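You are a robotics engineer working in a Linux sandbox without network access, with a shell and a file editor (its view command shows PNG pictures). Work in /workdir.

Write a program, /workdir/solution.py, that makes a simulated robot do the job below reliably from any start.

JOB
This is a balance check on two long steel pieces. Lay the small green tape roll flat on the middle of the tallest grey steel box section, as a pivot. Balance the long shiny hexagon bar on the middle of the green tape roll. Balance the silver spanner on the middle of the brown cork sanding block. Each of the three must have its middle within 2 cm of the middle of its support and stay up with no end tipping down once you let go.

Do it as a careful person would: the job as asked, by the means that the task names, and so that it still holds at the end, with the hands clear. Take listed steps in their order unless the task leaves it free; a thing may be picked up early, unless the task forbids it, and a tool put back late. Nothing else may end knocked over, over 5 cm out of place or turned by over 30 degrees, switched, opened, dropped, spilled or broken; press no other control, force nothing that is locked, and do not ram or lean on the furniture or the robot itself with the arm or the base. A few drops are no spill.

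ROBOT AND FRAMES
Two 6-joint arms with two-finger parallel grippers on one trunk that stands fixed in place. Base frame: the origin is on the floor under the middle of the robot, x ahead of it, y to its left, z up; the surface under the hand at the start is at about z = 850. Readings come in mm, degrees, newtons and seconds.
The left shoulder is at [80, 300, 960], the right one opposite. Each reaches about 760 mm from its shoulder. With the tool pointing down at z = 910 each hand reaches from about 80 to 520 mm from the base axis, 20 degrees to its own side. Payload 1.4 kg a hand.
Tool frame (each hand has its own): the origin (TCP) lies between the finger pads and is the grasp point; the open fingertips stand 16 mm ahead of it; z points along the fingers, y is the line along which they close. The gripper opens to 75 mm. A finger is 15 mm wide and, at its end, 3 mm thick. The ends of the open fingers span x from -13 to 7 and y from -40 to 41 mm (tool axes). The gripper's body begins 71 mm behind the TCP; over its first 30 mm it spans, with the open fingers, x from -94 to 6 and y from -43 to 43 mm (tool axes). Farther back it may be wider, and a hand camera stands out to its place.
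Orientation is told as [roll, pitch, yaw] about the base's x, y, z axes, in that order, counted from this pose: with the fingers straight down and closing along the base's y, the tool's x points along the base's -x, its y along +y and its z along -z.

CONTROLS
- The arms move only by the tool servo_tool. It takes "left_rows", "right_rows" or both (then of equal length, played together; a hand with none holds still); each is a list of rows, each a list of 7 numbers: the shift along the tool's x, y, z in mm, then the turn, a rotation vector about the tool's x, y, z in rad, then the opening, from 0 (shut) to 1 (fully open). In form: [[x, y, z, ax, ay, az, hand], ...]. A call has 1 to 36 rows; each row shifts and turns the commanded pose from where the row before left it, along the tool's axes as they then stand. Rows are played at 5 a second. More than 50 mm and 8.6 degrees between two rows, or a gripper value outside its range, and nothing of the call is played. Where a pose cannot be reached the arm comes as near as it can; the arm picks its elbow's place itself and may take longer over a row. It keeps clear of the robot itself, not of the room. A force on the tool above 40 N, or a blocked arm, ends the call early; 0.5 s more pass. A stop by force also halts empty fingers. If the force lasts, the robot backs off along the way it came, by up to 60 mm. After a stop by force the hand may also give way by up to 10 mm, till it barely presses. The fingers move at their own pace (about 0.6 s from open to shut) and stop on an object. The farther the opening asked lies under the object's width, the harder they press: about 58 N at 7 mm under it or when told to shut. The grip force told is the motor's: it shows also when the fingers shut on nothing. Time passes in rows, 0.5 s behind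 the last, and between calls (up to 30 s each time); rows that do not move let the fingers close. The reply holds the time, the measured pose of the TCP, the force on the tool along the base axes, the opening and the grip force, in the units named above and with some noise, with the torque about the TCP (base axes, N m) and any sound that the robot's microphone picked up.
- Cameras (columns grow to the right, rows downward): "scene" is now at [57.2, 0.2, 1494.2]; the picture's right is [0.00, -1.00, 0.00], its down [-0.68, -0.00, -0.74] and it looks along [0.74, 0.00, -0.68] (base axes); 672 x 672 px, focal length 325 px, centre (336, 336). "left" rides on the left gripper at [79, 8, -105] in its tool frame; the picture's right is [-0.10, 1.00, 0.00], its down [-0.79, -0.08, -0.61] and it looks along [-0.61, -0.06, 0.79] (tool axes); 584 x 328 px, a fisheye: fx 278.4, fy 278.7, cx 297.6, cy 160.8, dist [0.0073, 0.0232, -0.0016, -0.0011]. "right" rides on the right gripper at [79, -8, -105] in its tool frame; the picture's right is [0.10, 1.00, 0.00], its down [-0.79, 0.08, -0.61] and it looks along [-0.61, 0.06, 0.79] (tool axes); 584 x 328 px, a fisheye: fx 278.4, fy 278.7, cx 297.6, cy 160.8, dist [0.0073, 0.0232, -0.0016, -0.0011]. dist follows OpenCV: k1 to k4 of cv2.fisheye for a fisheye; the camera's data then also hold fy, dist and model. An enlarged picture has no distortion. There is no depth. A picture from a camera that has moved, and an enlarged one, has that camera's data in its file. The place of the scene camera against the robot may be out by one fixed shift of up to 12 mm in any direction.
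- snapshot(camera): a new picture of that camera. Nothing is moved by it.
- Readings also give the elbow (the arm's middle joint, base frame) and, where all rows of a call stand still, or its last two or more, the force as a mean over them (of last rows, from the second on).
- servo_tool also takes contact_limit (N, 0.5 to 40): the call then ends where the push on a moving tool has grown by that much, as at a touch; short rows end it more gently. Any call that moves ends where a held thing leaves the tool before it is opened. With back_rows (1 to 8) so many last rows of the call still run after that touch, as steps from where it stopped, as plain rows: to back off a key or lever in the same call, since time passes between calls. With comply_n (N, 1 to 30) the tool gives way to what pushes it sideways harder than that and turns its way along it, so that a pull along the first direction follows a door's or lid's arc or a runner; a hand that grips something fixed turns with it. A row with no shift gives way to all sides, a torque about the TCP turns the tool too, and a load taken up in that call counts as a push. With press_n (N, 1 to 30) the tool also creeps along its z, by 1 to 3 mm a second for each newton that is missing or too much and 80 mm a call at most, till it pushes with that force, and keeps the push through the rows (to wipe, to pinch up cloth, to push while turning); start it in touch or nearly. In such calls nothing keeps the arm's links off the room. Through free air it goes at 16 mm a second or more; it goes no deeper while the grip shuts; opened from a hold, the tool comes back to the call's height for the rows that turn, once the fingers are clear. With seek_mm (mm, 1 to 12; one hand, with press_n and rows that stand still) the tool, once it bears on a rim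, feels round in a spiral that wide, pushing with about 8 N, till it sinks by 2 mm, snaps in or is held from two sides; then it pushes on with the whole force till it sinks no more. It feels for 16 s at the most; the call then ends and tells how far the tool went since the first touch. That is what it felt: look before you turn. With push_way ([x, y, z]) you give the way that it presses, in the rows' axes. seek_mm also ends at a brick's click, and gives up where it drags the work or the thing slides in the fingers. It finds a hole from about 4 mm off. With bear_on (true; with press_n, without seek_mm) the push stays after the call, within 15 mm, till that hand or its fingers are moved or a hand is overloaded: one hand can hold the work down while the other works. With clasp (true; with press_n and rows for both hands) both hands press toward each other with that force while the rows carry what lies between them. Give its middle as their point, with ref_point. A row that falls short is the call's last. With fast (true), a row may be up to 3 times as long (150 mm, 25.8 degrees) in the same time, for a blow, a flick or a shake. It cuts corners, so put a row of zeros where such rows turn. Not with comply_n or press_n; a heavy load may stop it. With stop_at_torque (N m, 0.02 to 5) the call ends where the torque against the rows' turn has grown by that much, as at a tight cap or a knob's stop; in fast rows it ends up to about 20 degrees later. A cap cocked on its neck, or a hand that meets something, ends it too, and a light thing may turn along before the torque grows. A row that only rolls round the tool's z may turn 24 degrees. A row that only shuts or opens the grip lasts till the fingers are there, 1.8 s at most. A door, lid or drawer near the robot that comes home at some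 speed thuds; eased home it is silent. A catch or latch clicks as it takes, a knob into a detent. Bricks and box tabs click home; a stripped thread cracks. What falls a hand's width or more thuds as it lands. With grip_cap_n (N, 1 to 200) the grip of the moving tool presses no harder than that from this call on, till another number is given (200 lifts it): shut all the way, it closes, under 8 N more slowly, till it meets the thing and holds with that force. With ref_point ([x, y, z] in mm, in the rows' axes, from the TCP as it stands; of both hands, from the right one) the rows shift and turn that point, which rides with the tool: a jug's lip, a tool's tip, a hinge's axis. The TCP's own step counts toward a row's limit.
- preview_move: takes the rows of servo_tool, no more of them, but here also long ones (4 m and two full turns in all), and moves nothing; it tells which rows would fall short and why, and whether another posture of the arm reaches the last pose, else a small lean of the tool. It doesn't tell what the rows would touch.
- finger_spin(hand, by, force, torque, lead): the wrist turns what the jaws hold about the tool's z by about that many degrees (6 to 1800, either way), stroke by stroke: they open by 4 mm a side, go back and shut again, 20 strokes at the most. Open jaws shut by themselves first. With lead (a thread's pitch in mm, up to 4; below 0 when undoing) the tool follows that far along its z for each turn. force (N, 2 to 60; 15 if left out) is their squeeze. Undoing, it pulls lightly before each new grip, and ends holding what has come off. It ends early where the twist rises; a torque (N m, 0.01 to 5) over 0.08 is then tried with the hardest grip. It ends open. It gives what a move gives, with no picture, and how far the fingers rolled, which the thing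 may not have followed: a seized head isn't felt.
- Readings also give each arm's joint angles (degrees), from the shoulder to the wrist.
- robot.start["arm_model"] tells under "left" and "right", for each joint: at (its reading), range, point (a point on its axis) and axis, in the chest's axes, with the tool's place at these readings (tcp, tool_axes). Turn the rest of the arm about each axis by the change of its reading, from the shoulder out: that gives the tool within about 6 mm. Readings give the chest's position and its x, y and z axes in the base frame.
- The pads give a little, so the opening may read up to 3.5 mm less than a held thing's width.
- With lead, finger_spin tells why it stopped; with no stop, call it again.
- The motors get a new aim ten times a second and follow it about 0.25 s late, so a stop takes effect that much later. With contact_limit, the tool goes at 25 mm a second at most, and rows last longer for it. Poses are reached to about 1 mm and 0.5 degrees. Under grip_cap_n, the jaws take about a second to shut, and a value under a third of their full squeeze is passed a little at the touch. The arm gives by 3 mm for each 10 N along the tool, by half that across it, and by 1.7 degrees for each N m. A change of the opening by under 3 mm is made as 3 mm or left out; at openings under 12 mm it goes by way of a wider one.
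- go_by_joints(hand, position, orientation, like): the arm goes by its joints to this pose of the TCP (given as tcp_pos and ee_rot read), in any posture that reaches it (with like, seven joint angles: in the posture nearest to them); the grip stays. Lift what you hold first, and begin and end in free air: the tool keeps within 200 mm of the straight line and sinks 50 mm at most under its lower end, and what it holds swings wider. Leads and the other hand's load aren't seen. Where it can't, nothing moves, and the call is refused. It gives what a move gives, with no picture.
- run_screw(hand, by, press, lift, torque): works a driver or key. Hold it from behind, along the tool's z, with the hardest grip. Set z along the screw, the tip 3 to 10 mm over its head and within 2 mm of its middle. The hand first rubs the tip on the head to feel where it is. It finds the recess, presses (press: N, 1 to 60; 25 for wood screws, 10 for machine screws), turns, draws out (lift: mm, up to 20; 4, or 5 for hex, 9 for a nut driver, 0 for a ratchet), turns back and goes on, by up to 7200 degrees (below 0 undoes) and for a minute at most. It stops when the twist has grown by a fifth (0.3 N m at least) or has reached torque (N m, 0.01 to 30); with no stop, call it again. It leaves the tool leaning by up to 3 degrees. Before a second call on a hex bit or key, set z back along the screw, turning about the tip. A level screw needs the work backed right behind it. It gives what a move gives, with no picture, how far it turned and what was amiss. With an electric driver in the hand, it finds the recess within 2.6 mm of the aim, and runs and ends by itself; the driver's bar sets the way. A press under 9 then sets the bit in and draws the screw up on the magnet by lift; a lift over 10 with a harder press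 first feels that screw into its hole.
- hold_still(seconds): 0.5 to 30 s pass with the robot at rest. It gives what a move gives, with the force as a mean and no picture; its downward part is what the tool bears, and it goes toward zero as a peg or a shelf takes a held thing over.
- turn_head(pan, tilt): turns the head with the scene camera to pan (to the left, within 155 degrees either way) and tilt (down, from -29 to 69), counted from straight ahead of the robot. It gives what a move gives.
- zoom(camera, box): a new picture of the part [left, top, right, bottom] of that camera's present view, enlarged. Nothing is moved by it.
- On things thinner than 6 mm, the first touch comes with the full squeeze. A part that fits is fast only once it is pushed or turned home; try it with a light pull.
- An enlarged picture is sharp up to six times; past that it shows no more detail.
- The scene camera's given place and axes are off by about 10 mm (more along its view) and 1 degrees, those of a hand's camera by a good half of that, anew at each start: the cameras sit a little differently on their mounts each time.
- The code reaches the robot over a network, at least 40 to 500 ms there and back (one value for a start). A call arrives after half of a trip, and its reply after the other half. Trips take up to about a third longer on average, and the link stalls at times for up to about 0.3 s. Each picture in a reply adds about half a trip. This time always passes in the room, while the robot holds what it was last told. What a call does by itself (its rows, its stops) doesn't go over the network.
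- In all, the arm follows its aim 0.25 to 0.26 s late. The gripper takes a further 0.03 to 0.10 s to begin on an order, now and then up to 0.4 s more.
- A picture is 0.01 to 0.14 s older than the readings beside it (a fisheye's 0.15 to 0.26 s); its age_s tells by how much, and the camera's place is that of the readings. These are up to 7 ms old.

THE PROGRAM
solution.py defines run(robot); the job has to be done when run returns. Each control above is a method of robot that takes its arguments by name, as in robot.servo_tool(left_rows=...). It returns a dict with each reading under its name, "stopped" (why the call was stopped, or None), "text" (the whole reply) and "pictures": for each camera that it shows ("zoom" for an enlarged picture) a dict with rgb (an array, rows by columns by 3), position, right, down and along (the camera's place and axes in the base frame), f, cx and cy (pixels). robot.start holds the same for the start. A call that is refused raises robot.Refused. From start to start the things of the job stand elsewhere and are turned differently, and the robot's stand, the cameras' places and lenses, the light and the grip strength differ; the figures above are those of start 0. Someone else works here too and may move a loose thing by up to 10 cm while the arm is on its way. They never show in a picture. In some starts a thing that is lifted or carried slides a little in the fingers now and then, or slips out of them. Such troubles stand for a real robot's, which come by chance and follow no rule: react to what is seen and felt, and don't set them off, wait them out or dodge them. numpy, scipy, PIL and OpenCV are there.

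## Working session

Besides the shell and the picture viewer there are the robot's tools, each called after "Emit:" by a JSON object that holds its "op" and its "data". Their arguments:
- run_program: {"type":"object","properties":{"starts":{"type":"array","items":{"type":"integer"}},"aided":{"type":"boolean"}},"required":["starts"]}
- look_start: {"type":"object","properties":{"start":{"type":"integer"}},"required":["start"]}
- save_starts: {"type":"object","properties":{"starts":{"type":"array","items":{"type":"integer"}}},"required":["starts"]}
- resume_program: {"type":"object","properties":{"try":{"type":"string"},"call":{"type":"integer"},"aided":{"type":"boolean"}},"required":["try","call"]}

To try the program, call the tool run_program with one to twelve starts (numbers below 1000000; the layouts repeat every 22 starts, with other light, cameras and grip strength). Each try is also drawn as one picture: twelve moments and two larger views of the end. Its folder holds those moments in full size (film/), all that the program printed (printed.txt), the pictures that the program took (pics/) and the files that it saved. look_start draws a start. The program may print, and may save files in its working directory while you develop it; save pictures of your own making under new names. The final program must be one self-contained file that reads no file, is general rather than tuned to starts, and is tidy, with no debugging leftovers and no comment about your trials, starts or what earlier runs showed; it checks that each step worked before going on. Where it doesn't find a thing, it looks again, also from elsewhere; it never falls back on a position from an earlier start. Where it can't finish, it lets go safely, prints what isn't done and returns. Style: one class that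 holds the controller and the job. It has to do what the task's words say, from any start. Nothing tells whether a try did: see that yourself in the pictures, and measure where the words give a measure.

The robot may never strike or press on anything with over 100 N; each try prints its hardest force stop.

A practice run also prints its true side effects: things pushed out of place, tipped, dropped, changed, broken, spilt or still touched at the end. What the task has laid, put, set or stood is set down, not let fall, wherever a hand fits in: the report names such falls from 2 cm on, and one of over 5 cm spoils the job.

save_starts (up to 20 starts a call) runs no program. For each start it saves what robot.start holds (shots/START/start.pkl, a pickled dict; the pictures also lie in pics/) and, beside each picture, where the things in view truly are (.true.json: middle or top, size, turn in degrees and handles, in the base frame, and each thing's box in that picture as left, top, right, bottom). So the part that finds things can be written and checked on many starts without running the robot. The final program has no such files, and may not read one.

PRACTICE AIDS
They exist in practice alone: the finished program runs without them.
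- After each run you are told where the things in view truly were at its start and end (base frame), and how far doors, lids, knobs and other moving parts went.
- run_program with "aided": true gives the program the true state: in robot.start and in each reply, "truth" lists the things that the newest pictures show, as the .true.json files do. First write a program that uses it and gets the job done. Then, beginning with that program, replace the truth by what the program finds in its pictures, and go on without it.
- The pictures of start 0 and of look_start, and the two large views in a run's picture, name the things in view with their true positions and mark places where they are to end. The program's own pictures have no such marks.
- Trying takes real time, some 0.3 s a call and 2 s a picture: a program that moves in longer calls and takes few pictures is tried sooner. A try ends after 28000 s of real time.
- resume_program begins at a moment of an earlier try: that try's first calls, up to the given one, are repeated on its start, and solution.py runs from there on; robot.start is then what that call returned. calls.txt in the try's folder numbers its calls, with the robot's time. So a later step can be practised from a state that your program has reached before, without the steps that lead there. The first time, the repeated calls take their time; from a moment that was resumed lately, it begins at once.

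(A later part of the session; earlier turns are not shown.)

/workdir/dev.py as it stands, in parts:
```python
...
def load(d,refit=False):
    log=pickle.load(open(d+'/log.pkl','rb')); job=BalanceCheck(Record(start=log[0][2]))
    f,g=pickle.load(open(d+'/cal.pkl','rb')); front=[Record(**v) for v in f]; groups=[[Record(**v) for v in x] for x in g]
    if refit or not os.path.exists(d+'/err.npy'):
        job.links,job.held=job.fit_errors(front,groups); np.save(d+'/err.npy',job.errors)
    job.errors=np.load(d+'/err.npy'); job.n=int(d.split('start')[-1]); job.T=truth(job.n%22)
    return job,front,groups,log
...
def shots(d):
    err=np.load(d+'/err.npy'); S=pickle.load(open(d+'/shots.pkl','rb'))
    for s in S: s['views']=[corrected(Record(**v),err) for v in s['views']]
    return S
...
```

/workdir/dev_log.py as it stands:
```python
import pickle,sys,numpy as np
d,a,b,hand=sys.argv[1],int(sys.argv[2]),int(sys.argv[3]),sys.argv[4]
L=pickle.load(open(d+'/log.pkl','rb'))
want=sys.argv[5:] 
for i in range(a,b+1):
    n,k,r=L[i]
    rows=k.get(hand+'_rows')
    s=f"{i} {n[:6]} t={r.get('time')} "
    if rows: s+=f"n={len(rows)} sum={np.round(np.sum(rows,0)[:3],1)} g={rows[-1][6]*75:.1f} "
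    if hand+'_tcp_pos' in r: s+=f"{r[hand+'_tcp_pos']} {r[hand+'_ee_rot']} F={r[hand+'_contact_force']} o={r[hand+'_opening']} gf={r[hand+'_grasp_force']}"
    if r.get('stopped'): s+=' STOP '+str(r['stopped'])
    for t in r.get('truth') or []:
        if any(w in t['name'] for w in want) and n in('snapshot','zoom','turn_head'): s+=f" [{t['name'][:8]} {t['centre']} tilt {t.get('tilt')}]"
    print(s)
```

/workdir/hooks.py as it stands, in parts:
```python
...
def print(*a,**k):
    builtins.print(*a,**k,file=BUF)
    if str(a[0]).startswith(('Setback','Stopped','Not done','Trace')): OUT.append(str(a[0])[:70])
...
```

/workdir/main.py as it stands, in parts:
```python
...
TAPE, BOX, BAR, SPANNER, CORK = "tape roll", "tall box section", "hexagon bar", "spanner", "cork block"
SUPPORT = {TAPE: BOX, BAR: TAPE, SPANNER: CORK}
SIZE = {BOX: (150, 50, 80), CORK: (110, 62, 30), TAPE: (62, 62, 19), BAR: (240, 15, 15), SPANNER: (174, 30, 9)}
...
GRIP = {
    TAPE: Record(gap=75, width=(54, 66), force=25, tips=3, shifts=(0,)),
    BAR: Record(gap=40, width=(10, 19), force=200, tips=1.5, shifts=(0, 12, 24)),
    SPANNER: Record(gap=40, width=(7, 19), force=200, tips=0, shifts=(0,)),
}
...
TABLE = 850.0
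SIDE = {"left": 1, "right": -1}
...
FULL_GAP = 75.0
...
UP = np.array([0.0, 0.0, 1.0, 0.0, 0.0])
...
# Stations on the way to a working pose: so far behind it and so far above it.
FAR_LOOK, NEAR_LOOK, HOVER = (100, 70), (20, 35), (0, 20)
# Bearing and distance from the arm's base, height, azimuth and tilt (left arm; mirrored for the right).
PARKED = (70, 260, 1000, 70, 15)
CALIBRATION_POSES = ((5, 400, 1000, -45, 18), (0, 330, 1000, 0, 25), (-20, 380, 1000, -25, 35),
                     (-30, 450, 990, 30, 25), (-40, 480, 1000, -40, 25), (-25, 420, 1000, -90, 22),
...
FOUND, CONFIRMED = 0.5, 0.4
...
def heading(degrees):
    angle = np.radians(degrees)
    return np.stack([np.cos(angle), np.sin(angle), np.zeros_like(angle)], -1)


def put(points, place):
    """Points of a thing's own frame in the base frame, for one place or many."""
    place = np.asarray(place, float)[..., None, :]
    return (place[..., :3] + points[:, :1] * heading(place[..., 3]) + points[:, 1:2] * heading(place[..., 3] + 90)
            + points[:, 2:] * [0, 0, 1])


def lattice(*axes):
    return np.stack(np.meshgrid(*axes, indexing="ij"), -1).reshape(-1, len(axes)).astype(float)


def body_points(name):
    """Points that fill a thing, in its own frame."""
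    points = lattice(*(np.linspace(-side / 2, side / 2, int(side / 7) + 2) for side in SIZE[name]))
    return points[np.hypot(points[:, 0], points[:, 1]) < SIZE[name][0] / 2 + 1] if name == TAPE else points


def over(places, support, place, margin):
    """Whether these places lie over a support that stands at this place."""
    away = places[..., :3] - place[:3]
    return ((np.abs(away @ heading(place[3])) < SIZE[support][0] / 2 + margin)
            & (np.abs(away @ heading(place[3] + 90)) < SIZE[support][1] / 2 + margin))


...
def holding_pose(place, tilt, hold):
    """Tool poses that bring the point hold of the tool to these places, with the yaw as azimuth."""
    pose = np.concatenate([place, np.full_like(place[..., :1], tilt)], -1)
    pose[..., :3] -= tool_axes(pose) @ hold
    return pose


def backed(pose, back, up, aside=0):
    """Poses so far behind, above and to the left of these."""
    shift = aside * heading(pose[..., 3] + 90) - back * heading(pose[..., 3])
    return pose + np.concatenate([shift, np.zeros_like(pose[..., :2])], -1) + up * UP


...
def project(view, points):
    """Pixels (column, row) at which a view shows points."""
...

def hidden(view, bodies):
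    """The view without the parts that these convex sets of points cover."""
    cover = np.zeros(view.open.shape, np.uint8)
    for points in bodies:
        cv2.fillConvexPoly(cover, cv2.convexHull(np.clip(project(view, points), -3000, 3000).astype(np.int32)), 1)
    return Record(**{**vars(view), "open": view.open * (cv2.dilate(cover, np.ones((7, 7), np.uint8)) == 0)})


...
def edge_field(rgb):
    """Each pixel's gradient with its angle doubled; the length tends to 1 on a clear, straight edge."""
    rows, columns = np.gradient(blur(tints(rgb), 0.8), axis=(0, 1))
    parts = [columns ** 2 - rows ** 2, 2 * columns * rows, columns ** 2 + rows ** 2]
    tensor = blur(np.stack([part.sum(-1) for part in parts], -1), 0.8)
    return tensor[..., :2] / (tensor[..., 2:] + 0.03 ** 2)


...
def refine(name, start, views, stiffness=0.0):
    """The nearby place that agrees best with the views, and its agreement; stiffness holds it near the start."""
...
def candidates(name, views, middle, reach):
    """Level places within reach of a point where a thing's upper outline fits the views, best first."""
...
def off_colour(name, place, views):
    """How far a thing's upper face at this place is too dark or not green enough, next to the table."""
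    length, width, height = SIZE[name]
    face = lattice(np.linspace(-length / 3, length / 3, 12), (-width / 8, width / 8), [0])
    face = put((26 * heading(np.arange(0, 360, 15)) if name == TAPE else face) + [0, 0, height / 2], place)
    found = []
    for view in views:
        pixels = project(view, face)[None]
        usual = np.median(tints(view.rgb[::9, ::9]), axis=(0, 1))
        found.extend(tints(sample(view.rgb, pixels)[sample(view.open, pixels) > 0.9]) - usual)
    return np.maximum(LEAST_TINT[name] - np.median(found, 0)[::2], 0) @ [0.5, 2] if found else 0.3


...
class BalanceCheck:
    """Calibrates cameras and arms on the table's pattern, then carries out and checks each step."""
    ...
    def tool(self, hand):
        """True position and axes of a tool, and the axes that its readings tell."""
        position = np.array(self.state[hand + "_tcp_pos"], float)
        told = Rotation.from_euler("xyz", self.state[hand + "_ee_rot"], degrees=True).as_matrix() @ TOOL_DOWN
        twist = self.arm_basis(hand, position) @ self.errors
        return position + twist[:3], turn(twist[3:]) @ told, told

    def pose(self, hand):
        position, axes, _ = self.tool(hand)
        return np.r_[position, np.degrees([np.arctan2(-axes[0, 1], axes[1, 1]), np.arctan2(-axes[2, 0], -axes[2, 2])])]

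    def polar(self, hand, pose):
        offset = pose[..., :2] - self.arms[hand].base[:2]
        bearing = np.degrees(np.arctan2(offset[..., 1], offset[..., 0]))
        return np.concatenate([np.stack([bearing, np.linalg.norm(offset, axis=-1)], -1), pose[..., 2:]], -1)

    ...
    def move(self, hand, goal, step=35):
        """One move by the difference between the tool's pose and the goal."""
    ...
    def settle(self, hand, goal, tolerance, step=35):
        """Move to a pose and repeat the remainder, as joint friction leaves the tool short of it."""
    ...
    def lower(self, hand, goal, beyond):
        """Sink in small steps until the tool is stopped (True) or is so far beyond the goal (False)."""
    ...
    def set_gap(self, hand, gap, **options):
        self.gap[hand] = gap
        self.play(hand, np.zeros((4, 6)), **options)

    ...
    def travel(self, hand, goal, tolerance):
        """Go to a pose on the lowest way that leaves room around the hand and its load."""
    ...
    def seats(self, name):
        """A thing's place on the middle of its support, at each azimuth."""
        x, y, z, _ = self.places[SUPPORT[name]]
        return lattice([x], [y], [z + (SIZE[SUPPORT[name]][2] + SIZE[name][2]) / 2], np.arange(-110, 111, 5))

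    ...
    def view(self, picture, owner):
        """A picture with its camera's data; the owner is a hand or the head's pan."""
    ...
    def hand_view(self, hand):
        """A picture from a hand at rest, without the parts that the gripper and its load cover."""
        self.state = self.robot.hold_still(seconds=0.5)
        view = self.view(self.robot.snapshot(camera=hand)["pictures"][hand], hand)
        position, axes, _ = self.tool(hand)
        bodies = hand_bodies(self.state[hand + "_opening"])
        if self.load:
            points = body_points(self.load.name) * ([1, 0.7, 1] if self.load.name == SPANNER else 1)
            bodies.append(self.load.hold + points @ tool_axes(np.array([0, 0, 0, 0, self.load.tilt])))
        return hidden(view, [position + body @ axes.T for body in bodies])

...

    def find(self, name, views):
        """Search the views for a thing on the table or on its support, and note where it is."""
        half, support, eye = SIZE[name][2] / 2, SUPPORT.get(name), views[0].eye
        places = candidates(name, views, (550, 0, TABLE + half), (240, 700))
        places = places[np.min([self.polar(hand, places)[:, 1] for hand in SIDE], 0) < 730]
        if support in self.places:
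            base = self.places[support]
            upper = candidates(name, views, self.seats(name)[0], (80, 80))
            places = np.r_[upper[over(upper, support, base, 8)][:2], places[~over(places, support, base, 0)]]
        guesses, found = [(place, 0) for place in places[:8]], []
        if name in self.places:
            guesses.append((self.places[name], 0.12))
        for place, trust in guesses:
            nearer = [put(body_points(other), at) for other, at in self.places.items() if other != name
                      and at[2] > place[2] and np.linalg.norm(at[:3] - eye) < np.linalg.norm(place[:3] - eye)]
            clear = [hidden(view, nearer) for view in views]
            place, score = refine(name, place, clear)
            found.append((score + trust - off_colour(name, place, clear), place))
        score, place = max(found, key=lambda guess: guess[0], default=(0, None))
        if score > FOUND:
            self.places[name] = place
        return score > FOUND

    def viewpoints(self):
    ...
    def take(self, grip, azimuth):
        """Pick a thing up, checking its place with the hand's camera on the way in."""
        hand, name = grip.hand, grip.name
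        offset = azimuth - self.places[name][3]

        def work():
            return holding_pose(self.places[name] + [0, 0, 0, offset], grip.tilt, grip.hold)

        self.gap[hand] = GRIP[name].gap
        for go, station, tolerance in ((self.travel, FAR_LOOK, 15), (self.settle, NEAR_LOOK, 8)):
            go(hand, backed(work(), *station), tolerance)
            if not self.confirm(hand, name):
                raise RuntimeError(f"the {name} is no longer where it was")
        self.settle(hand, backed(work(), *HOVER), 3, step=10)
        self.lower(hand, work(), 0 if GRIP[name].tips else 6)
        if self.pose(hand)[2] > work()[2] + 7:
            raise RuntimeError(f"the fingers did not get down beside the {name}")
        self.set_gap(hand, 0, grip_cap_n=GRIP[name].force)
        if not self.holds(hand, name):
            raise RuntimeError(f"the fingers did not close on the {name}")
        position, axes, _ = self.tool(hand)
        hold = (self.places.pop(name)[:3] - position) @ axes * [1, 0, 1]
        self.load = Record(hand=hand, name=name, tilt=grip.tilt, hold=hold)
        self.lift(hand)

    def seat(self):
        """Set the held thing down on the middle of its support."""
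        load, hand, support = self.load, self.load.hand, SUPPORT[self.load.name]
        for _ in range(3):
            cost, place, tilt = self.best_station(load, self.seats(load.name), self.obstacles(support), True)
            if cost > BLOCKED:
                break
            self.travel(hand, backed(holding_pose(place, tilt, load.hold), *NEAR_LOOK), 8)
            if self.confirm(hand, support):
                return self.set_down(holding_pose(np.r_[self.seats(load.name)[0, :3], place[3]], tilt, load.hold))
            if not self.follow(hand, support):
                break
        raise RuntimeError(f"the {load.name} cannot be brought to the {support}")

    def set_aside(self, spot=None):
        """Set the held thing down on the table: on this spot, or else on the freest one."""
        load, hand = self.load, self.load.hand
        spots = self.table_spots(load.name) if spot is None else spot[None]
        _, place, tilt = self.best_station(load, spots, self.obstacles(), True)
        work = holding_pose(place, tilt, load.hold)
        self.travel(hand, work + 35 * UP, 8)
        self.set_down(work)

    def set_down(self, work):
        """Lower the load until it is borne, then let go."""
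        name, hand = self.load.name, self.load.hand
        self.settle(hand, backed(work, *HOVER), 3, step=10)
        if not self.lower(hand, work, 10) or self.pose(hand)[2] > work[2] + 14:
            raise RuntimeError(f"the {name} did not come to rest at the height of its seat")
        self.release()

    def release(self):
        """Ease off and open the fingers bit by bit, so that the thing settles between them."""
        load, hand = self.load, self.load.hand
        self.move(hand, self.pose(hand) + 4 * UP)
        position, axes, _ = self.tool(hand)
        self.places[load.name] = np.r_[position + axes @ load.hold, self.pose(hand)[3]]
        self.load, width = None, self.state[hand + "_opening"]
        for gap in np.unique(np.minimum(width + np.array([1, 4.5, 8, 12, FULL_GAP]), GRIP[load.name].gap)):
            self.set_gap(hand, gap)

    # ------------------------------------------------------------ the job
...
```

```bash
cd /workdir && python dev_log.py runs/013_start126 143 166 right | cut -c1-170; python dev_log.py runs/013_start157 243 257 right | cut -c1-170;  python dev_log.py runs/013_start137 124 137 right | cut -c1-170
```

```text
143 servo_ t=206.2 n=1 sum=[ 4.1 -0.8  1.3] g=0.0 [632.9, -138.1, 992.2] [4.1, -45.2, 8.6] F=[4.1, 1.0, -0.9] o=13.3 gf=60.6
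144 servo_ t=207.0 n=1 sum=[-1.5 -0.4 -3.5] g=0.0 [632.6, -138.8, 990.8] [4.2, -44.9, 8.4] F=[4.9, 0.9, -1.9] o=13.3 gf=59.5
145 servo_ t=207.9 n=1 sum=[-2.7  0.3 -4.2] g=0.0 [631.8, -138.7, 990.0] [4.1, -44.8, 8.6] F=[-1.3, -0.8, -4.9] o=13.3 gf=59.6
146 servo_ t=209.0 n=1 sum=[-3.9  0.1 -4.2] g=0.0 [631.1, -138.9, 993.3] [4.2, -45.1, 8.5] F=[-8.8, -2.0, -6.9] o=13.3 gf=59.6
147 servo_ t=210.2 n=3 sum=[ 5.4 -0.6  5.9] g=0.0 [630.5, -139.7, 986.3] [4.1, -45.2, 8.4] F=[9.9, 2.7, 0.3] o=13.3 gf=60.2
148 servo_ t=211.3 n=2 sum=[3.1 0.1 4.4] g=0.0 [631.4, -139.3, 984.0] [4.3, -45.4, 8.3] F=[-1.4, -0.3, -3.7] o=13.3 gf=60.4
149 servo_ t=212.4 n=2 sum=[ 2.8 -0.   3.1] g=0.0 [630.8, -139.5, 979.3] [4.2, -45.2, 8.3] F=[7.8, 1.9, -0.9] o=13.3 gf=60.3
150 servo_ t=213.2 n=1 sum=[ 1.8 -0.1  1.8] g=0.0 [632.1, -138.7, 979.9] [4.3, -45.6, 8.3] F=[7.1, 1.9, -1.2] o=13.3 gf=59.7
151 servo_ t=214.1 n=1 sum=[ 2.  -0.2  1.5] g=0.0 [632.1, -139.9, 975.0] [4.4, -45.3, 8.2] F=[-0.9, 0.0, -4.1] o=13.3 gf=60.0
152 servo_ t=215.0 n=1 sum=[ 1.8 -0.1  1.8] g=0.0 [631.7, -139.2, 973.2] [4.4, -45.3, 8.3] F=[5.9, 1.5, -1.3] o=13.3 gf=60.0
153 servo_ t=215.8 n=1 sum=[ 1.8 -0.1  1.8] g=0.0 [633.6, -139.2, 971.0] [4.5, -45.6, 8.2] F=[5.9, 2.9, -1.6] o=13.3 gf=60.1
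154 servo_ t=216.8 n=1 sum=[ 1.8 -0.1  1.7] g=0.0 [633.9, -138.8, 970.3] [4.5, -46.0, 8.2] F=[-1.8, -0.4, -2.7] o=13.3 gf=60.3
155 servo_ t=217.7 n=1 sum=[ 1.8 -0.1  1.7] g=0.0 [633.8, -138.4, 970.4] [4.5, -46.0, 8.2] F=[3.9, 0.9, -1.3] o=13.3 gf=59.6
156 servo_ t=218.5 n=1 sum=[ 1.8 -0.1  1.7] g=0.0 [635.8, -138.3, 970.8] [4.6, -46.6, 8.1] F=[7.7, 2.4, 0.5] o=13.3 gf=60.1
157 servo_ t=219.4 n=1 sum=[ 1.8 -0.1  1.7] g=0.0 [637.1, -138.0, 970.7] [4.7, -47.0, 8.1] F=[7.7, 2.3, 0.8] o=13.3 gf=60.1
158 servo_ t=220.2 n=1 sum=[-2.9  0.2 -2.7] g=0.0 [637.0, -137.8, 970.7] [4.7, -47.0, 8.1] F=[5.4, 1.6, 0.3] o=13.3 gf=59.7
159 servo_ t=221.7 n=4 sum=[0. 0. 0.] g=14.3 [642.2, -137.0, 978.2] [4.9, -48.8, 7.8] F=[2.4, 1.1, -1.8] o=14.5 gf=0.0
160 servo_ t=223.2 n=4 sum=[0. 0. 0.] g=17.8 [643.1, -136.1, 982.8] [5.0, -49.5, 7.8] F=[1.4, 0.9, -1.7] o=17.4 gf=0.1
161 servo_ t=224.7 n=4 sum=[0. 0. 0.] g=21.3 [643.8, -136.1, 985.8] [5.1, -49.9, 7.7] F=[0.8, 0.4, -1.4] o=21.5 gf=0.1
162 servo_ t=226.1 n=4 sum=[0. 0. 0.] g=25.3 [645.1, -136.2, 987.3] [5.2, -50.3, 7.5] F=[7.2, 2.4, 2.1] o=25.5 gf=0.1
163 servo_ t=227.8 n=4 sum=[0. 0. 0.] g=40.0 [645.0, -136.0, 987.2] [5.2, -50.2, 7.5] F=[3.1, 0.5, -0.2] o=40.3 gf=0.0
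164 servo_ t=229.6 n=6 sum=[-30.7   2.3 -25.5] g=40.0 [643.4, -137.3, 1044.0] [5.6, -52.1, 7.2] F=[-10.8, -3.1, -5.4] o=40.3 gf=0.1
165 servo_ t=230.9 n=3 sum=[12.3 -0.3 11.6] g=40.0 [644.4, -136.5, 1026.4] [5.2, -50.2, 7.5] F=[-13.4, -3.2, -6.0] o=40.3 gf=0.0
166 servo_ t=232.4 n=4 sum=[  82.4   -8.9 -100.1] g=40.0 [519.7, -168.7, 1017.9] [5.0, -48.8, 7.9] F=[8.0, 1.5, 3.9] o=40.3 gf=0.1
243 servo_ t=346.5 n=3 sum=[-4.8 -5.2 25. ] g=0.0 [605.5, -426.4, 1009.3] [1.0, -40.4, -15.8] F=[2.8, -0.4, -1.5] o=15.0 gf=58.1
244 servo_ t=347.8 n=3 sum=[ 6.1 -1.4  5.3] g=0.0 [603.7, -427.6, 993.9] [0.9, -39.3, -15.8] F=[4.8, -1.0, -0.9] o=15.0 gf=58.2
245 servo_ t=348.6 n=1 sum=[ 1.8 -0.3  2.3] g=0.0 [603.8, -428.9, 986.9] [1.1, -39.5, -16.0] F=[6.7, -0.6, -0.1] o=15.0 gf=58.1
246 servo_ t=349.5 n=1 sum=[ 1.6 -0.   1.9] g=0.0 [604.0, -428.9, 983.7] [1.2, -39.7, -16.0] F=[8.8, -1.6, -0.4] o=15.0 gf=58.6
247 servo_ t=350.4 n=1 sum=[ 1.6 -0.   1.9] g=0.0 [605.0, -429.1, 983.7] [1.2, -40.2, -16.1] F=[9.3, -1.9, 1.1] o=15.0 gf=58.0
248 servo_ t=351.3 n=1 sum=[ 1.6 -0.   1.9] g=0.0 [605.6, -429.4, 983.5] [1.2, -40.4, -16.1] F=[8.3, -2.3, 0.6] o=15.0 gf=58.0
249 servo_ t=352.2 n=1 sum=[ 1.6 -0.   1.9] g=0.0 [606.0, -429.5, 983.5] [1.2, -40.6, -16.1] F=[9.4, -2.1, 1.6] o=15.0 gf=58.0
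250 servo_ t=353.1 n=1 sum=[-2.6  0.1 -3. ] g=0.0 [605.5, -429.3, 983.4] [1.2, -40.5, -16.1] F=[-4.8, 1.2, -7.0] o=15.0 gf=57.5
251 servo_ t=354.5 n=4 sum=[0. 0. 0.] g=16.0 [609.8, -431.3, 990.5] [1.6, -42.0, -16.3] F=[1.1, 0.1, -1.7] o=16.1 gf=0.0
252 servo_ t=356.0 n=4 sum=[0. 0. 0.] g=19.5 [610.4, -431.0, 994.2] [1.6, -42.5, -16.3] F=[2.9, -0.5, -1.6] o=18.9 gf=0.1
253 servo_ t=357.5 n=4 sum=[0. 0. 0.] g=23.0 [610.8, -431.6, 995.5] [1.6, -42.7, -16.3] F=[-0.1, -0.2, -1.9] o=23.1 gf=0.0
254 servo_ t=359.0 n=4 sum=[0. 0. 0.] g=27.0 [612.5, -431.6, 999.7] [1.7, -43.6, -16.4] F=[0.8, -0.5, -1.0] o=27.1 gf=0.1
255 servo_ t=360.7 n=4 sum=[0. 0. 0.] g=40.0 [612.5, -431.8, 999.8] [1.8, -43.6, -16.4] F=[2.3, -1.1, -0.2] o=40.0 gf=0.2
256 servo_ t=362.6 n=6 sum=[-27.6   0.8 -29. ] g=40.0 [611.2, -431.8, 1052.7] [2.0, -45.3, -16.7] F=[-7.6, 1.8, -4.0] o=40.0 gf=0.1
257 servo_ t=363.6 n=2 sum=[8.9 0.6 9. ] g=40.0 [611.7, -431.5, 1040.8] [1.2, -43.6, -16.2] F=[6.0, -1.4, 3.8] o=40.0 gf=0.1
124 servo_ t=205.8 n=1 sum=[-3.3 -0.3  6.2] g=0.0 [471.4, -150.2, 969.8] [-1.8, -20.1, 23.4] F=[-5.6, -2.6, -2.5] o=60.5 gf=20.6
125 servo_ t=207.2 n=3 sum=[3.4 0.3 7.3] g=0.0 [473.8, -148.9, 965.3] [-2.2, -20.8, 23.6] F=[0.9, 1.4, 1.8] o=60.5 gf=21.1
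126 servo_ t=208.6 n=3 sum=[5.2 0.1 6.6] g=0.0 [472.9, -149.4, 959.5] [-2.4, -20.6, 23.6] F=[-1.0, 0.3, 2.5] o=60.5 gf=20.9
127 servo_ t=209.9 n=2 sum=[3.8 0.2 4.6] g=0.0 [472.9, -149.9, 959.3] [-2.4, -21.2, 23.6] F=[3.9, 1.6, 6.0] o=60.5 gf=21.2
128 servo_ t=211.1 n=2 sum=[2.  0.2 5.2] g=0.0 [473.7, -150.3, 958.5] [-2.3, -21.4, 23.5] F=[1.1, 0.7, 6.8] o=60.5 gf=20.9
129 servo_ t=212.3 n=2 sum=[1.9 0.2 4.8] g=0.0 [473.8, -150.6, 958.3] [-2.4, -21.7, 23.4] F=[4.3, 2.2, 8.8] o=60.5 gf=20.6
130 servo_ t=213.3 n=1 sum=[-1.5 -0.2 -3.7] g=0.0 [473.6, -150.0, 958.3] [-2.4, -21.8, 23.5] F=[-1.8, -0.4, 6.6] o=60.5 gf=20.7
131 servo_ t=214.9 n=4 sum=[0. 0. 0.] g=61.5 [470.1, -151.0, 947.9] [-2.1, -20.1, 23.5] F=[-0.3, 0.2, 1.8] o=62.6 gf=0.0
132 servo_ t=216.5 n=4 sum=[0. 0. 0.] g=65.0 [470.0, -151.1, 945.9] [-2.0, -19.8, 23.4] F=[-3.7, -0.8, 0.1] o=65.5 gf=0.1
133 servo_ t=219.1 n=4 sum=[0. 0. 0.] g=68.5 [470.3, -151.0, 945.7] [-2.0, -19.9, 23.4] F=[3.9, 1.9, 6.5] o=68.6 gf=0.1
134 servo_ t=220.7 n=4 sum=[0. 0. 0.] g=72.5 [470.5, -150.2, 944.0] [-2.2, -20.1, 23.5] F=[1.9, 0.0, 3.7] o=72.4 gf=0.1
135 servo_ t=222.3 n=4 sum=[0. 0. 0.] g=75.0 [470.5, -150.2, 944.0] [-2.2, -20.1, 23.5] F=[1.0, 1.2, 4.9] o=72.4 gf=0.1
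136 servo_ t=224.3 n=6 sum=[-13.7  -1.4 -37.5] g=75.0 [468.0, -150.9, 976.8] [-2.1, -19.6, 23.6] F=[-5.1, -2.0, -2.9] o=72.4 gf=0.1
137 servo_ t=226.2 n=5 sum=[102.4   3.8 -99.6] g=75.0 [354.3, -194.5, 1036.0] [-2.1, -19.8, 23.5] F=[5.6, 2.2, 3.4] o=72.4 gf=0.1
```

```bash
cd /workdir && cp main.py old/main_013.py && python - <<'EOF'
s=open('main.py').read()
def rep(a,b):
    global s
    assert s.count(a)==1,(s.count(a),a)
    s=s.replace(a,b)
rep('''def hidden(view, bodies):
    """The view without the parts that these convex sets of points cover."""
    cover = np.zeros(view.open.shape, np.uint8)
    for points in bodies:
        cv2.fillConvexPoly(cover, cv2.convexHull(np.clip(project(view, points), -3000, 3000).astype(np.int32)), 1)
    return Record(**{**vars(view), "open": view.open * (cv2.dilate(cover, np.ones((7, 7), np.uint8)) == 0)})
''','''def uncovered(view, bodies):
    """Mask of the pixels that these convex sets of points leave free."""
    cover = np.zeros(view.open.shape, np.uint8)
    for points in bodies:
        cv2.fillConvexPoly(cover, cv2.convexHull(np.clip(project(view, points), -3000, 3000).astype(np.int32)), 1)
    return cv2.dilate(cover, np.ones((7, 7), np.uint8)) == 0


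def masked(view, ignored, blank=()):
    """The view with the parts behind the first bodies left out, and those behind the second ones free of edges."""
    return Record(**{**vars(view), "open": view.open * uncovered(view, ignored),
                     "edges": view.edges * uncovered(view, blank)[..., None] if blank else view.edges})
''')
rep('return hidden(view, [position','return masked(view, [position')
rep('''    def find(self, name, views):
        """Search the views for a thing on the table or on its support, and note where it is."""
        half, support, eye = SIZE[name][2] / 2, SUPPORT.get(name), views[0].eye
        places = candidates(name, views, (550, 0, TABLE + half), (240, 700))
        places = places[np.min([self.polar(hand, places)[:, 1] for hand in SIDE], 0) < 730]
        if support in self.places:
            base = self.places[support]
            upper = candidates(name, views, self.seats(name)[0], (80, 80))
            places = np.r_[upper[over(upper, support, base, 8)][:2], places[~over(places, support, base, 0)]]
        guesses, found = [(place, 0) for place in places[:8]], []
        if name in self.places:
            guesses.append((self.places[name], 0.12))
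        for place, trust in guesses:
            nearer = [put(body_points(other), at) for other, at in self.places.items() if other != name
                      and at[2] > place[2] and np.linalg.norm(at[:3] - eye) < np.linalg.norm(place[:3] - eye)]
            clear = [hidden(view, nearer) for view in views]
            place, score = refine(name, place, clear)
            found.append((score + trust - off_colour(name, place, clear), place))
        score, place = max(found, key=lambda guess: guess[0], default=(0, None))
        if score > FOUND:
            self.places[name] = place
        return score > FOUND
''','''    def judge(self, name, place, views):
        """The best score of a thing near a place, and that place.

        What other things hide does not count. What its own supports hide counts against the place,
        as a thing on top of them would show along the same lines of sight.
        """
        eye, supports = views[0].eye, (SUPPORT.get(name), SUPPORT.get(SUPPORT.get(name)))
        ignored, blank = [], []
        for other, at in self.places.items():
            if other != name and at[2] > place[2] and np.linalg.norm(at[:3] - eye) < np.linalg.norm(place[:3] - eye):
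                (blank if other in supports else ignored).append(put(body_points(other), at))
        views = [masked(view, ignored, blank) for view in views]
        place, score = refine(name, place, views)
        return score - off_colour(name, place, views), place

    def find(self, name, views):
        """Search the views for a thing on the table or on its support, and note where it is."""
        support = SUPPORT.get(name)
        places = candidates(name, views, (550, 0, TABLE + SIZE[name][2] / 2), (240, 700))
        places = places[np.min([self.polar(hand, places)[:, 1] for hand in SIDE], 0) < 730]
        if support in self.places:
            base = self.places[support]
            upper = candidates(name, views, self.seats(name)[0], (80, 80))
            places = np.r_[upper[over(upper, support, base, 8)][:2], places[~over(places, support, base, 0)]]
        found = [self.judge(name, place, views) for place in places[:8]]
        if name in self.places:
            score, place = self.judge(name, self.places[name], views)
            found.append((score + FOUND - CONFIRMED, place))
        score, place = max(found, key=lambda guess: guess[0], default=(0, None))
        if score > FOUND:
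            self.places[name] = place
        return score > FOUND
''')
rep('''        hold = (self.places.pop(name)[:3] - position) @ axes * [1, 0, 1]
        self.load = Record(hand=hand, name=name, tilt=grip.tilt, hold=hold)
''','''        hold = (self.places.pop(name)[:3] - position) @ axes * [1, 0, 1]
        self.load = Record(hand=hand, name=name, tilt=grip.tilt, hold=hold, offset=offset)
''')
rep('''                return self.set_down(holding_pose(np.r_[self.seats(load.name)[0, :3], place[3]], tilt, load.hold))
''','''                return self.set_down(np.r_[self.seats(load.name)[0, :3], place[3]], tilt)
''')
rep('''        work = holding_pose(place, tilt, load.hold)
        self.travel(hand, work + 35 * UP, 8)
        self.set_down(work)

    def set_down(self, work):
        """Lower the load until it is borne, then let go."""
        name, hand = self.load.name, self.load.hand
        self.settle(hand, backed(work, *HOVER), 3, step=10)
        if not self.lower(hand, work, 10) or self.pose(hand)[2] > work[2] + 14:
            raise RuntimeError(f"the {name} did not come to rest at the height of its seat")
        self.release()

    def release(self):
        """Ease off and open the fingers bit by bit, so that the thing settles between them."""
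        load, hand = self.load, self.load.hand
        self.move(hand, self.pose(hand) + 4 * UP)
        position, axes, _ = self.tool(hand)
        self.places[load.name] = np.r_[position + axes @ load.hold, self.pose(hand)[3]]
        self.load, width = None, self.state[hand + "_opening"]
        for gap in np.unique(np.minimum(width + np.array([1, 4.5, 8, 12, FULL_GAP]), GRIP[load.name].gap)):
            self.set_gap(hand, gap)
''','''        self.travel(hand, holding_pose(place, tilt, load.hold) + 35 * UP, 8)
        self.set_down(place, tilt)

    def set_down(self, place, tilt):
        """Lower the load onto a place until it is borne, then let go."""
        load, hand = self.load, self.load.hand
        work = backed(holding_pose(place, tilt, load.hold), CREEP, 0)
        self.settle(hand, backed(work, *HOVER), 3, step=10)
        if not self.lower(hand, work, 10) or self.pose(hand)[2] > work[2] + 16:
            raise RuntimeError(f"the {load.name} did not come to rest at the height of its seat")
        position, axes, _ = self.tool(hand)
        left_at = np.r_[(position + axes @ load.hold)[:2], place[2], place[3] - load.offset]
        self.release()
        self.places[load.name] = left_at

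    def release(self):
        """Ease off and open the fingers bit by bit, so that the thing settles between them."""
        hand, widest = self.load.hand, GRIP[self.load.name].gap
        self.move(hand, self.pose(hand) + 4 * UP)
        self.load, width = None, self.state[hand + "_opening"]
        for extra in (1, 4.5, 8):
            self.set_gap(hand, min(width + extra, widest))
        self.move(hand, self.pose(hand) + 8 * UP, step=4)
        self.set_gap(hand, widest)
''')
rep('''FAR_LOOK, NEAR_LOOK, HOVER = (100, 70), (20, 35), (0, 20)
''','''FAR_LOOK, NEAR_LOOK, HOVER = (100, 70), (20, 35), (0, 20)
# A leaning tool creeps forward by about this much as its load comes to rest.
CREEP = 2
''')
open('main.py','w').write(s)
EOF
cat > dev_find.py <<'EOF'
# replay all head surveys with the present find()
from dev import *
import sys
rows=[]
for d in sorted(sum([glob.glob('runs/'+p+'*') for p in sys.argv[1:]],[])):
    log=pickle.load(open(d+'/log.pkl','rb')); S=pickle.load(open(d+'/shots.pkl','rb')); seen=set()
    for s in S:
        if s['kind']!='scene': continue
        key=str({k:np.round(v[:3]/8).tolist() for k,v in s['true'].items()})
        if key in seen: continue
        seen.add(key)
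        views=[Record(**dict(v,open=v['open'].astype(np.float32),edges=edge_field(v['rgb']))) for v in s['views']]
        job=BalanceCheck(Record(start=log[0][2])); job.places={k:v.copy() for k,v in s['places'].items()}
        for k,v in job.places.items():
            if k in SUPPORT and v[2]>875: v[2]={TAPE:939.5,BAR:956.5,SPANNER:884.5}[k]
        out=[]
        for name in SIZE:
            got=[]; J=job.judge
            job.judge=lambda *a:(got.append(J(*a)),got[-1])[1]
            tr=name in job.places
            ok=job.find(name,views); del job.judge
            t=s['true'][name]
            if '127' in d: t=job.places[name]
            good=[g[0] for g in got if np.linalg.norm((g[1]-t)[:3])<9]; bad=[g[0] for g in got if np.linalg.norm((g[1]-t)[:3])>=15]
            e=np.linalg.norm((job.places[name]-t)[:3]) if ok else np.nan
            out.append(f"{name[:4]} {max(good,default=0):.2f}/{max(bad,default=0):.2f} e{e:.0f}"+('!' if not e<7 else ''))
        print(d[5:],s['call'],' | '.join(out),flush=True)
EOF
(OMP_NUM_THREADS=1 python dev_find.py 012 013_start12 > /tmp/f1.txt &  OMP_NUM_THREADS=1 python dev_find.py 013_start13 013_start14 013_start15 > /tmp/f2.txt; wait); cat /tmp/f1.txt /tmp/f2.txt
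```

```text
012_start124 75 tall 0.75/0.35 e1 | cork 0.82/0.23 e1 | tape 0.92/0.35 e3 | hexa 0.64/0.41 e3 | span 0.74/0.44 e1
012_start124 115 tall 0.77/0.34 e2 | cork 0.83/0.22 e1 | tape 0.92/0.35 e4 | hexa 0.64/0.40 e3 | span 0.74/0.41 e1
012_start124 163 tall 0.76/0.34 e1 | cork 0.83/0.21 e1 | tape 0.91/0.35 e4 | hexa 0.76/0.45 e4 | span 0.74/0.40 e1
012_start124 211 tall 0.76/0.35 e1 | cork 0.83/0.22 e2 | tape 0.91/0.35 e4 | hexa 0.76/0.51 e4 | span 0.66/0.42 e3
012_start125 75 tall 0.72/0.39 e4 | cork 0.73/0.40 e1 | tape 0.93/0.05 e2 | hexa 0.84/0.52 e2 | span 0.75/0.49 e1
012_start125 115 tall 0.70/0.38 e3 | cork 0.73/0.40 e1 | tape 0.94/0.09 e4 | hexa 0.85/0.52 e2 | span 0.74/0.50 e1
012_start125 162 tall 0.70/0.46 e3 | cork 0.73/0.39 e1 | tape 0.89/0.17 e3 | hexa 0.66/0.37 e3 | span 0.74/0.44 e1
012_start125 208 tall 0.70/0.41 e3 | cork 0.42/-0.12 e1 | tape 0.93/0.19 e4 | hexa 0.66/0.24 e3 | span 0.59/0.43 e2
013_start126 75 tall 0.68/0.45 e1 | cork 0.79/0.51 e0 | tape 0.94/0.07 e3 | hexa 0.77/0.38 e2 | span 0.78/0.44 e1
013_start126 119 tall 0.66/0.46 e1 | cork 0.80/0.51 e0 | tape 0.93/0.35 e3 | hexa 0.77/0.37 e2 | span 0.77/0.43 e1
013_start126 171 tall 0.62/0.45 e1 | cork 0.79/0.51 e0 | tape 0.90/0.43 e3 | hexa 0.72/0.39 e2 | span 0.78/0.44 e1
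013_start126 196 tall 0.62/0.45 e2 | cork 0.80/0.50 e0 | tape 0.91/0.46 e3 | hexa 0.72/0.38 e2 | span 0.79/0.45 e0
013_start126 241 tall 0.61/0.46 e3 | cork 0.81/0.51 e1 | tape 0.91/0.47 e4 | hexa 0.72/0.17 e2 | span 0.60/0.44 e2
013_start127 75 tall 0.85/0.46 e0 | cork 0.76/0.52 e0 | tape 0.93/0.06 e0 | hexa 0.87/0.35 e0 | span 0.70/0.46 e0
013_start127 118 tall 0.83/0.39 e0 | cork 0.76/0.53 e0 | tape 0.92/0.06 e0 | hexa 0.87/0.35 e0 | span 0.70/0.46 e0
013_start127 166 tall 0.83/0.37 e0 | cork 0.76/0.53 e0 | tape 0.92/0.06 e0 | hexa 0.76/0.37 e0 | span 0.71/0.40 e0
013_start127 213 tall 0.83/0.41 e0 | cork 0.74/0.40 e0 | tape 0.93/0.06 e0 | hexa 0.75/0.35 e0 | span 0.66/0.42 e0
013_start128 75 tall 0.87/0.33 e1 | cork 0.85/0.47 e0 | tape 0.92/0.08 e2 | hexa 0.79/0.41 e2 | span 0.75/0.42 e0
013_start128 116 tall 0.85/0.36 e1 | cork 0.85/0.47 e0 | tape 0.93/0.32 e3 | hexa 0.77/0.34 e2 | span 0.75/0.40 e0
013_start128 129 tall 0.85/0.36 e1 | cork 0.85/0.50 e0 | tape 0.93/0.32 e3 | hexa 0.77/0.40 e2 | span 0.75/0.41 e0
013_start128 165 tall 0.85/0.36 e1 | cork 0.85/0.49 e0 | tape 0.93/0.32 e3 | hexa 0.85/0.42 e1 | span 0.75/0.53 e0
013_start128 209 tall 0.81/0.36 e2 | cork 0.85/0.48 e0 | tape 0.91/0.45 e3 | hexa 0.71/0.39 e1 | span 0.75/0.40 e0
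013_start128 257 tall 0.82/0.36 e0 | cork 0.89/0.42 e0 | tape 0.91/0.56 e3 | hexa 0.72/0.34 e1 | span 0.71/0.39 e3
013_start129 75 tall 0.80/0.34 e3 | cork 0.78/0.33 e1 | tape 0.94/0.07 e2 | hexa 0.78/0.25 e2 | span 0.73/0.51 e1
013_start129 88 tall 0.80/0.34 e3 | cork 0.78/0.08 e1 | tape 0.94/0.08 e3 | hexa 0.78/0.26 e2 | span 0.73/0.51 e1
013_start129 127 tall 0.80/0.39 e4 | cork 0.78/0.10 e1 | tape 0.93/0.11 e4 | hexa 0.78/0.27 e2 | span 0.73/0.51 e1
013_start129 171 tall 0.51/0.51 e4 | cork 0.78/0.08 e1 | tape 0.91/0.29 e4 | hexa 0.61/0.40 e4 | span 0.73/0.40 e1
013_start129 216 tall 0.42/0.50 e3 | cork 0.77/0.08 e2 | tape 0.93/0.34 e4 | hexa 0.61/0.39 e4 | span 0.59/0.40 e2
013_start130 75 tall 0.80/0.43 e2 | cork 0.80/0.34 e1 | tape 0.93/0.06 e3 | hexa 0.80/0.60 e2 | span 0.72/0.38 e1
013_start130 116 tall 0.78/0.40 e2 | cork 0.80/0.33 e1 | tape 0.92/0.06 e3 | hexa 0.79/0.11 e2 | span 0.72/0.25 e1
013_start130 128 tall 0.79/0.40 e3 | cork 0.80/0.05 e1 | tape 0.92/0.06 e3 | hexa 0.84/0.40 e2 | span 0.72/0.50 e1
013_start130 172 tall 0.78/0.47 e3 | cork 0.80/0.05 e1 | tape 0.94/0.06 e3 | hexa 0.81/0.39 e3 | span 0.72/0.36 e1
013_start130 218 tall 0.78/0.47 e3 | cork 0.75/0.06 e2 | tape 0.94/0.06 e3 | hexa 0.80/0.40 e3 | span 0.61/0.36 e3
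013_start131 75 tall 0.85/0.48 e1 | cork 0.80/0.44 e2 | tape 0.92/0.10 e2 | hexa 0.80/0.40 e3 | span 0.76/0.38 e1
013_start131 115 tall 0.82/0.51 e1 | cork 0.80/0.44 e2 | tape 0.92/0.31 e3 | hexa 0.80/0.40 e3 | span 0.76/0.37 e1
013_start131 159 tall 0.81/0.48 e2 | cork 0.80/0.45 e2 | tape 0.89/0.37 e3 | hexa 0.76/0.40 e2 | span 0.76/0.45 e0
013_start131 208 tall 0.82/0.49 e2 | cork 0.81/0.40 e2 | tape 0.91/0.43 e4 | hexa 0.76/0.37 e2 | span 0.62/0.46 e2
013_start132 75 tall 0.68/0.54 e1 | cork 0.79/0.43 e2 | tape 0.94/-0.20 e1 | hexa 0.86/0.09 e2 | span 0.70/0.45 e1
013_start132 116 tall 0.72/0.53 e2 | cork 0.79/0.43 e2 | tape 0.92/0.29 e3 | hexa 0.86/0.36 e2 | span 0.70/0.45 e1
013_start132 165 tall 0.74/0.45 e1 | cork 0.79/0.44 e2 | tape 0.88/0.29 e3 | hexa 0.58/0.32 e3 | span 0.70/0.21 e1
013_start132 244 tall 0.60/0.39 e1 | cork 0.76/0.34 e1 | tape 0.48/0.15 enan! | hexa 0.00/0.36 enan! | span 0.62/0.52 e2
013_start133 75 tall 0.80/0.31 e3 | cork 0.82/0.43 e0 | tape 0.91/0.08 e1 | hexa 0.83/0.38 e2 | span 0.69/0.46 e1
013_start133 115 tall 0.82/0.34 e4 | cork 0.82/0.43 e0 | tape 0.93/0.08 e3 | hexa 0.83/0.36 e2 | span 0.69/0.46 e1
013_start133 156 tall 0.87/0.34 e4 | cork 0.82/0.43 e0 | tape 0.93/0.08 e3 | hexa 0.73/0.33 e2 | span 0.69/0.35 e1
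013_start133 204 tall 0.86/0.34 e4 | cork 0.80/0.35 e0 | tape 0.92/0.07 e3 | hexa 0.74/0.21 e2 | span 0.65/0.28 e2
013_start137 75 tall 0.84/0.33 e1 | cork 0.79/0.42 e1 | tape 0.90/0.08 e1 | hexa 0.87/0.07 e3 | span 0.76/0.38 e1
013_start137 100 tall 0.84/0.33 e1 | cork 0.78/0.43 e1 | tape 0.90/0.06 e2 | hexa 0.87/0.34 e3 | span 0.77/0.40 e1
013_start137 143 tall 0.84/0.34 e1 | cork 0.79/0.42 e1 | tape 0.91/0.24 e4 | hexa 0.88/0.36 e3 | span 0.77/0.41 e1
013_start137 188 tall 0.81/0.37 e1 | cork 0.79/0.42 e1 | tape 0.89/0.41 e4 | hexa 0.75/0.36 e1 | span 0.77/0.40 e1
013_start137 216 tall 0.80/0.38 e1 | cork 0.77/0.43 e1 | tape 0.91/0.45 e3 | hexa 0.76/0.40 e1 | span 0.73/0.39 e2
013_start137 262 tall 0.81/0.38 e1 | cork 0.72/0.29 e1 | tape 0.91/0.47 e3 | hexa 0.75/0.40 e1 | span 0.63/0.40 e2
013_start138 75 tall 0.81/0.41 e2 | cork 0.79/0.55 e1 | tape 0.94/0.07 e2 | hexa 0.82/0.32 e2 | span 0.69/0.40 e0
013_start138 117 tall 0.83/0.41 e1 | cork 0.79/0.54 e1 | tape 0.92/0.07 e3 | hexa 0.82/0.36 e2 | span 0.69/0.39 e0
013_start138 163 tall 0.82/0.38 e1 | cork 0.79/0.55 e1 | tape 0.93/0.14 e2 | hexa 0.77/0.37 e2 | span 0.68/0.39 e1
013_start138 209 tall 0.83/0.40 e1 | cork 0.78/0.47 e2 | tape 0.93/0.14 e2 | hexa 0.77/0.37 e2 | span 0.65/0.29 e2
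013_start143 75 tall 0.73/0.35 e3 | cork 0.79/0.20 e1 | tape 0.92/0.20 e3 | hexa 0.81/0.40 e2 | span 0.78/0.40 e1
013_start143 114 tall 0.77/0.35 e3 | cork 0.80/0.21 e1 | tape 0.93/0.22 e4 | hexa 0.81/0.40 e2 | span 0.78/0.41 e1
013_start143 166 tall 0.78/0.35 e3 | cork 0.80/0.21 e1 | tape 0.80/0.34 e3 | hexa 0.77/0.40 e3 | span 0.78/0.38 e1
013_start143 210 tall 0.77/0.35 e4 | cork 0.78/0.20 e1 | tape 0.90/0.49 e3 | hexa 0.77/0.41 e3 | span 0.70/0.40 e3
013_start157 75 tall 0.75/0.36 e2 | cork 0.81/0.51 e2 | tape 0.94/0.10 e1 | hexa 0.71/0.42 e1 | span 0.75/0.36 e2
013_start157 148 tall 0.76/0.35 e2 | cork 0.81/0.51 e1 | tape 0.92/0.10 e3 | hexa 0.71/0.42 e1 | span 0.76/0.35 e2
013_start157 186 tall 0.80/0.36 e1 | cork 0.81/0.51 e1 | tape 0.90/0.30 e3 | hexa 0.71/0.36 e1 | span 0.76/0.36 e2
013_start157 215 tall 0.81/0.36 e1 | cork 0.81/0.51 e2 | tape 0.91/0.29 e2 | hexa 0.79/0.31 e1 | span 0.76/0.45 e2
013_start157 263 tall 0.79/0.36 e1 | cork 0.81/0.51 e1 | tape 0.86/0.47 e3 | hexa 0.66/0.42 e2 | span 0.75/0.26 e2
013_start157 291 tall 0.78/0.35 e1 | cork 0.81/0.50 e1 | tape 0.88/0.46 e3 | hexa 0.66/0.42 e2 | span 0.75/0.28 e1
013_start157 339 tall 0.78/0.36 e1 | cork 0.81/0.41 e2 | tape 0.88/0.46 e3 | hexa 0.66/0.33 e2 | span 0.67/0.33 e2
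```

```bash
cd /workdir && grep -n "def judge" main.py && cat > dev_col.py <<'EOF'
from dev import *
for d,call,name in (('runs/012_start125',208,CORK),('runs/013_start129',171,BOX),('runs/013_start129',216,BOX)):
    s=[s for s in pickle.load(open(d+'/shots.pkl','rb')) if s['kind']=='scene' and s['call']==call][0]
    views=[Record(**dict(v,open=v['open'].astype(np.float32),edges=edge_field(v['rgb']))) for v in s['views']]
    p=s['places'][name]
    vs=[masked(v,[put(body_points(o),at) for o,at in s['places'].items() if at[2]>p[2] and o!=name]) for v in views]
    q,sc=refine(name,p,vs); print(d,name,q,sc,off_colour(name,q,vs))
EOF
OMP_NUM_THREADS=1 python dev_col.py
```

```text
807:    def judge(self, name, place, views):
runs/012_start125 cork block [458.93590394 464.37892709 865.          24.21818182] 0.7145242838585636 0.3
runs/013_start129 tall box section [594.18172137  28.27968829 890.         -33.82666667] 0.8096549414528912 0.3
runs/013_start129 tall box section [593.21053592  28.08785808 890.         -33.36      ] 0.7343523337997102 0.3
```

```bash
cd /workdir && python - <<'EOF'
s=open('main.py').read()
def rep(a,b):
    global s
    assert s.count(a)==1,(s.count(a),a)
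    s=s.replace(a,b)
rep('''    face = lattice(np.linspace(-length / 3, length / 3, 12), (-width / 8, width / 8), [0])
''','''    across = width * (np.linspace(-0.4, 0.4, 5) if name in (BOX, CORK) else np.array([-0.125, 0.125]))
    face = lattice(length * np.linspace(-0.4, 0.4, 12), across, [0])
''')
open('main.py','w').write(s)
EOF
(OMP_NUM_THREADS=1 python dev_find.py 012 013_start12 > /tmp/f1.txt &  OMP_NUM_THREADS=1 python dev_find.py 013_start13 013_start14 013_start15 > /tmp/f2.txt; wait); cat /tmp/f1.txt /tmp/f2.txt | grep -v "132 244" | python -c "
import sys,re,numpy as np
R={}
for l in sys.stdin:
    for n,a,b,e in re.findall(r'(\w{4}) (-?[\d.]+)/(-?[\d.]+) e(\w+)',l): R.setdefault(n,[]).append((float(a),float(b),float(e),l[:18]))
for n,r in R.items():
    print(n,'least true',sorted((x[0],x[3]) for x in r)[:3],'most wrong',sorted((x[1],x[3]) for x in r)[-2:],'least margin',sorted((round(x[0]-x[1],2),x[3]) for x in r)[:2],'worst err',max(x[2] for x in r))
"
```

```text
tall least true [(0.61, '013_start126 241 t'), (0.62, '013_start126 171 t'), (0.62, '013_start126 196 t')] most wrong [(0.53, '013_start132 116 t'), (0.54, '013_start132 75 ta')] least margin [(0.13, '013_start126 241 t'), (0.14, '013_start126 171 t')] worst err 4.0
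cork least true [(0.72, '012_start125 208 t'), (0.72, '013_start137 262 t'), (0.73, '012_start125 115 t')] most wrong [(0.55, '013_start138 163 t'), (0.55, '013_start138 75 ta')] least margin [(0.23, '013_start127 118 t'), (0.23, '013_start127 166 t')] worst err 2.0
tape least true [(0.8, '013_start143 166 t'), (0.86, '013_start157 263 t'), (0.88, '013_start132 165 t')] most wrong [(0.49, '013_start143 210 t'), (0.56, '013_start128 257 t')] least margin [(0.35, '013_start128 257 t'), (0.39, '013_start157 263 t')] worst err 4.0
hexa least true [(0.58, '013_start132 165 t'), (0.61, '013_start129 171 t'), (0.61, '013_start129 216 t')] most wrong [(0.54, '012_start124 211 t'), (0.6, '013_start130 75 ta')] least margin [(0.17, '012_start124 75 ta'), (0.2, '013_start130 75 ta')] worst err 4.0
span least true [(0.59, '012_start125 208 t'), (0.59, '013_start129 216 t'), (0.6, '013_start126 241 t')] most wrong [(0.51, '013_start129 88 ta'), (0.53, '013_start128 165 t')] least margin [(0.14, '012_start125 208 t'), (0.16, '013_start131 208 t')] worst err 3.0
```

```bash
cd /workdir && cat > scen_a.py <<'EOF'

_Logged=Logged
class Logged(_Logged):
    done=set()
    def set_down(s,place,tilt):
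        n=s.load.name
        if place[2]>875 and ('off',n) not in s.done:
            s.done.add(('off',n)); way=s.places[BOX][3] if n==TAPE else place[3]+(180 if s.state['time']*10%2<1 else 0)
            place=place+np.r_[(15 if n==TAPE else 18)*heading(way),0]; print('FORCED off-centre',n)
        return super().set_down(place,tilt)
    def seat(s):
        n=s.load.name
        if ('moved',n) not in s.done:
            s.done.add(('moved',n)); d=np.r_[70*heading(np.random.default_rng(int(s.state['time']*10)).uniform(0,360)),0]; print('FORCED belief shift',n,d.round())
            for o in (SUPPORT[n],SUPPORT.get(SUPPORT[n])):
                if o: s.places[o]=s.places[o]+d
        return super().seat()
    def follow(s,hand,support):
        r=super().follow(hand,support); print('  follow',r); OUT.append(f'follow {support[:4]} {r}'); return r
EOF
cat main.py hooks.py scen_a.py > solution.py && python -c "import solution"
```

```text
(no output)
```

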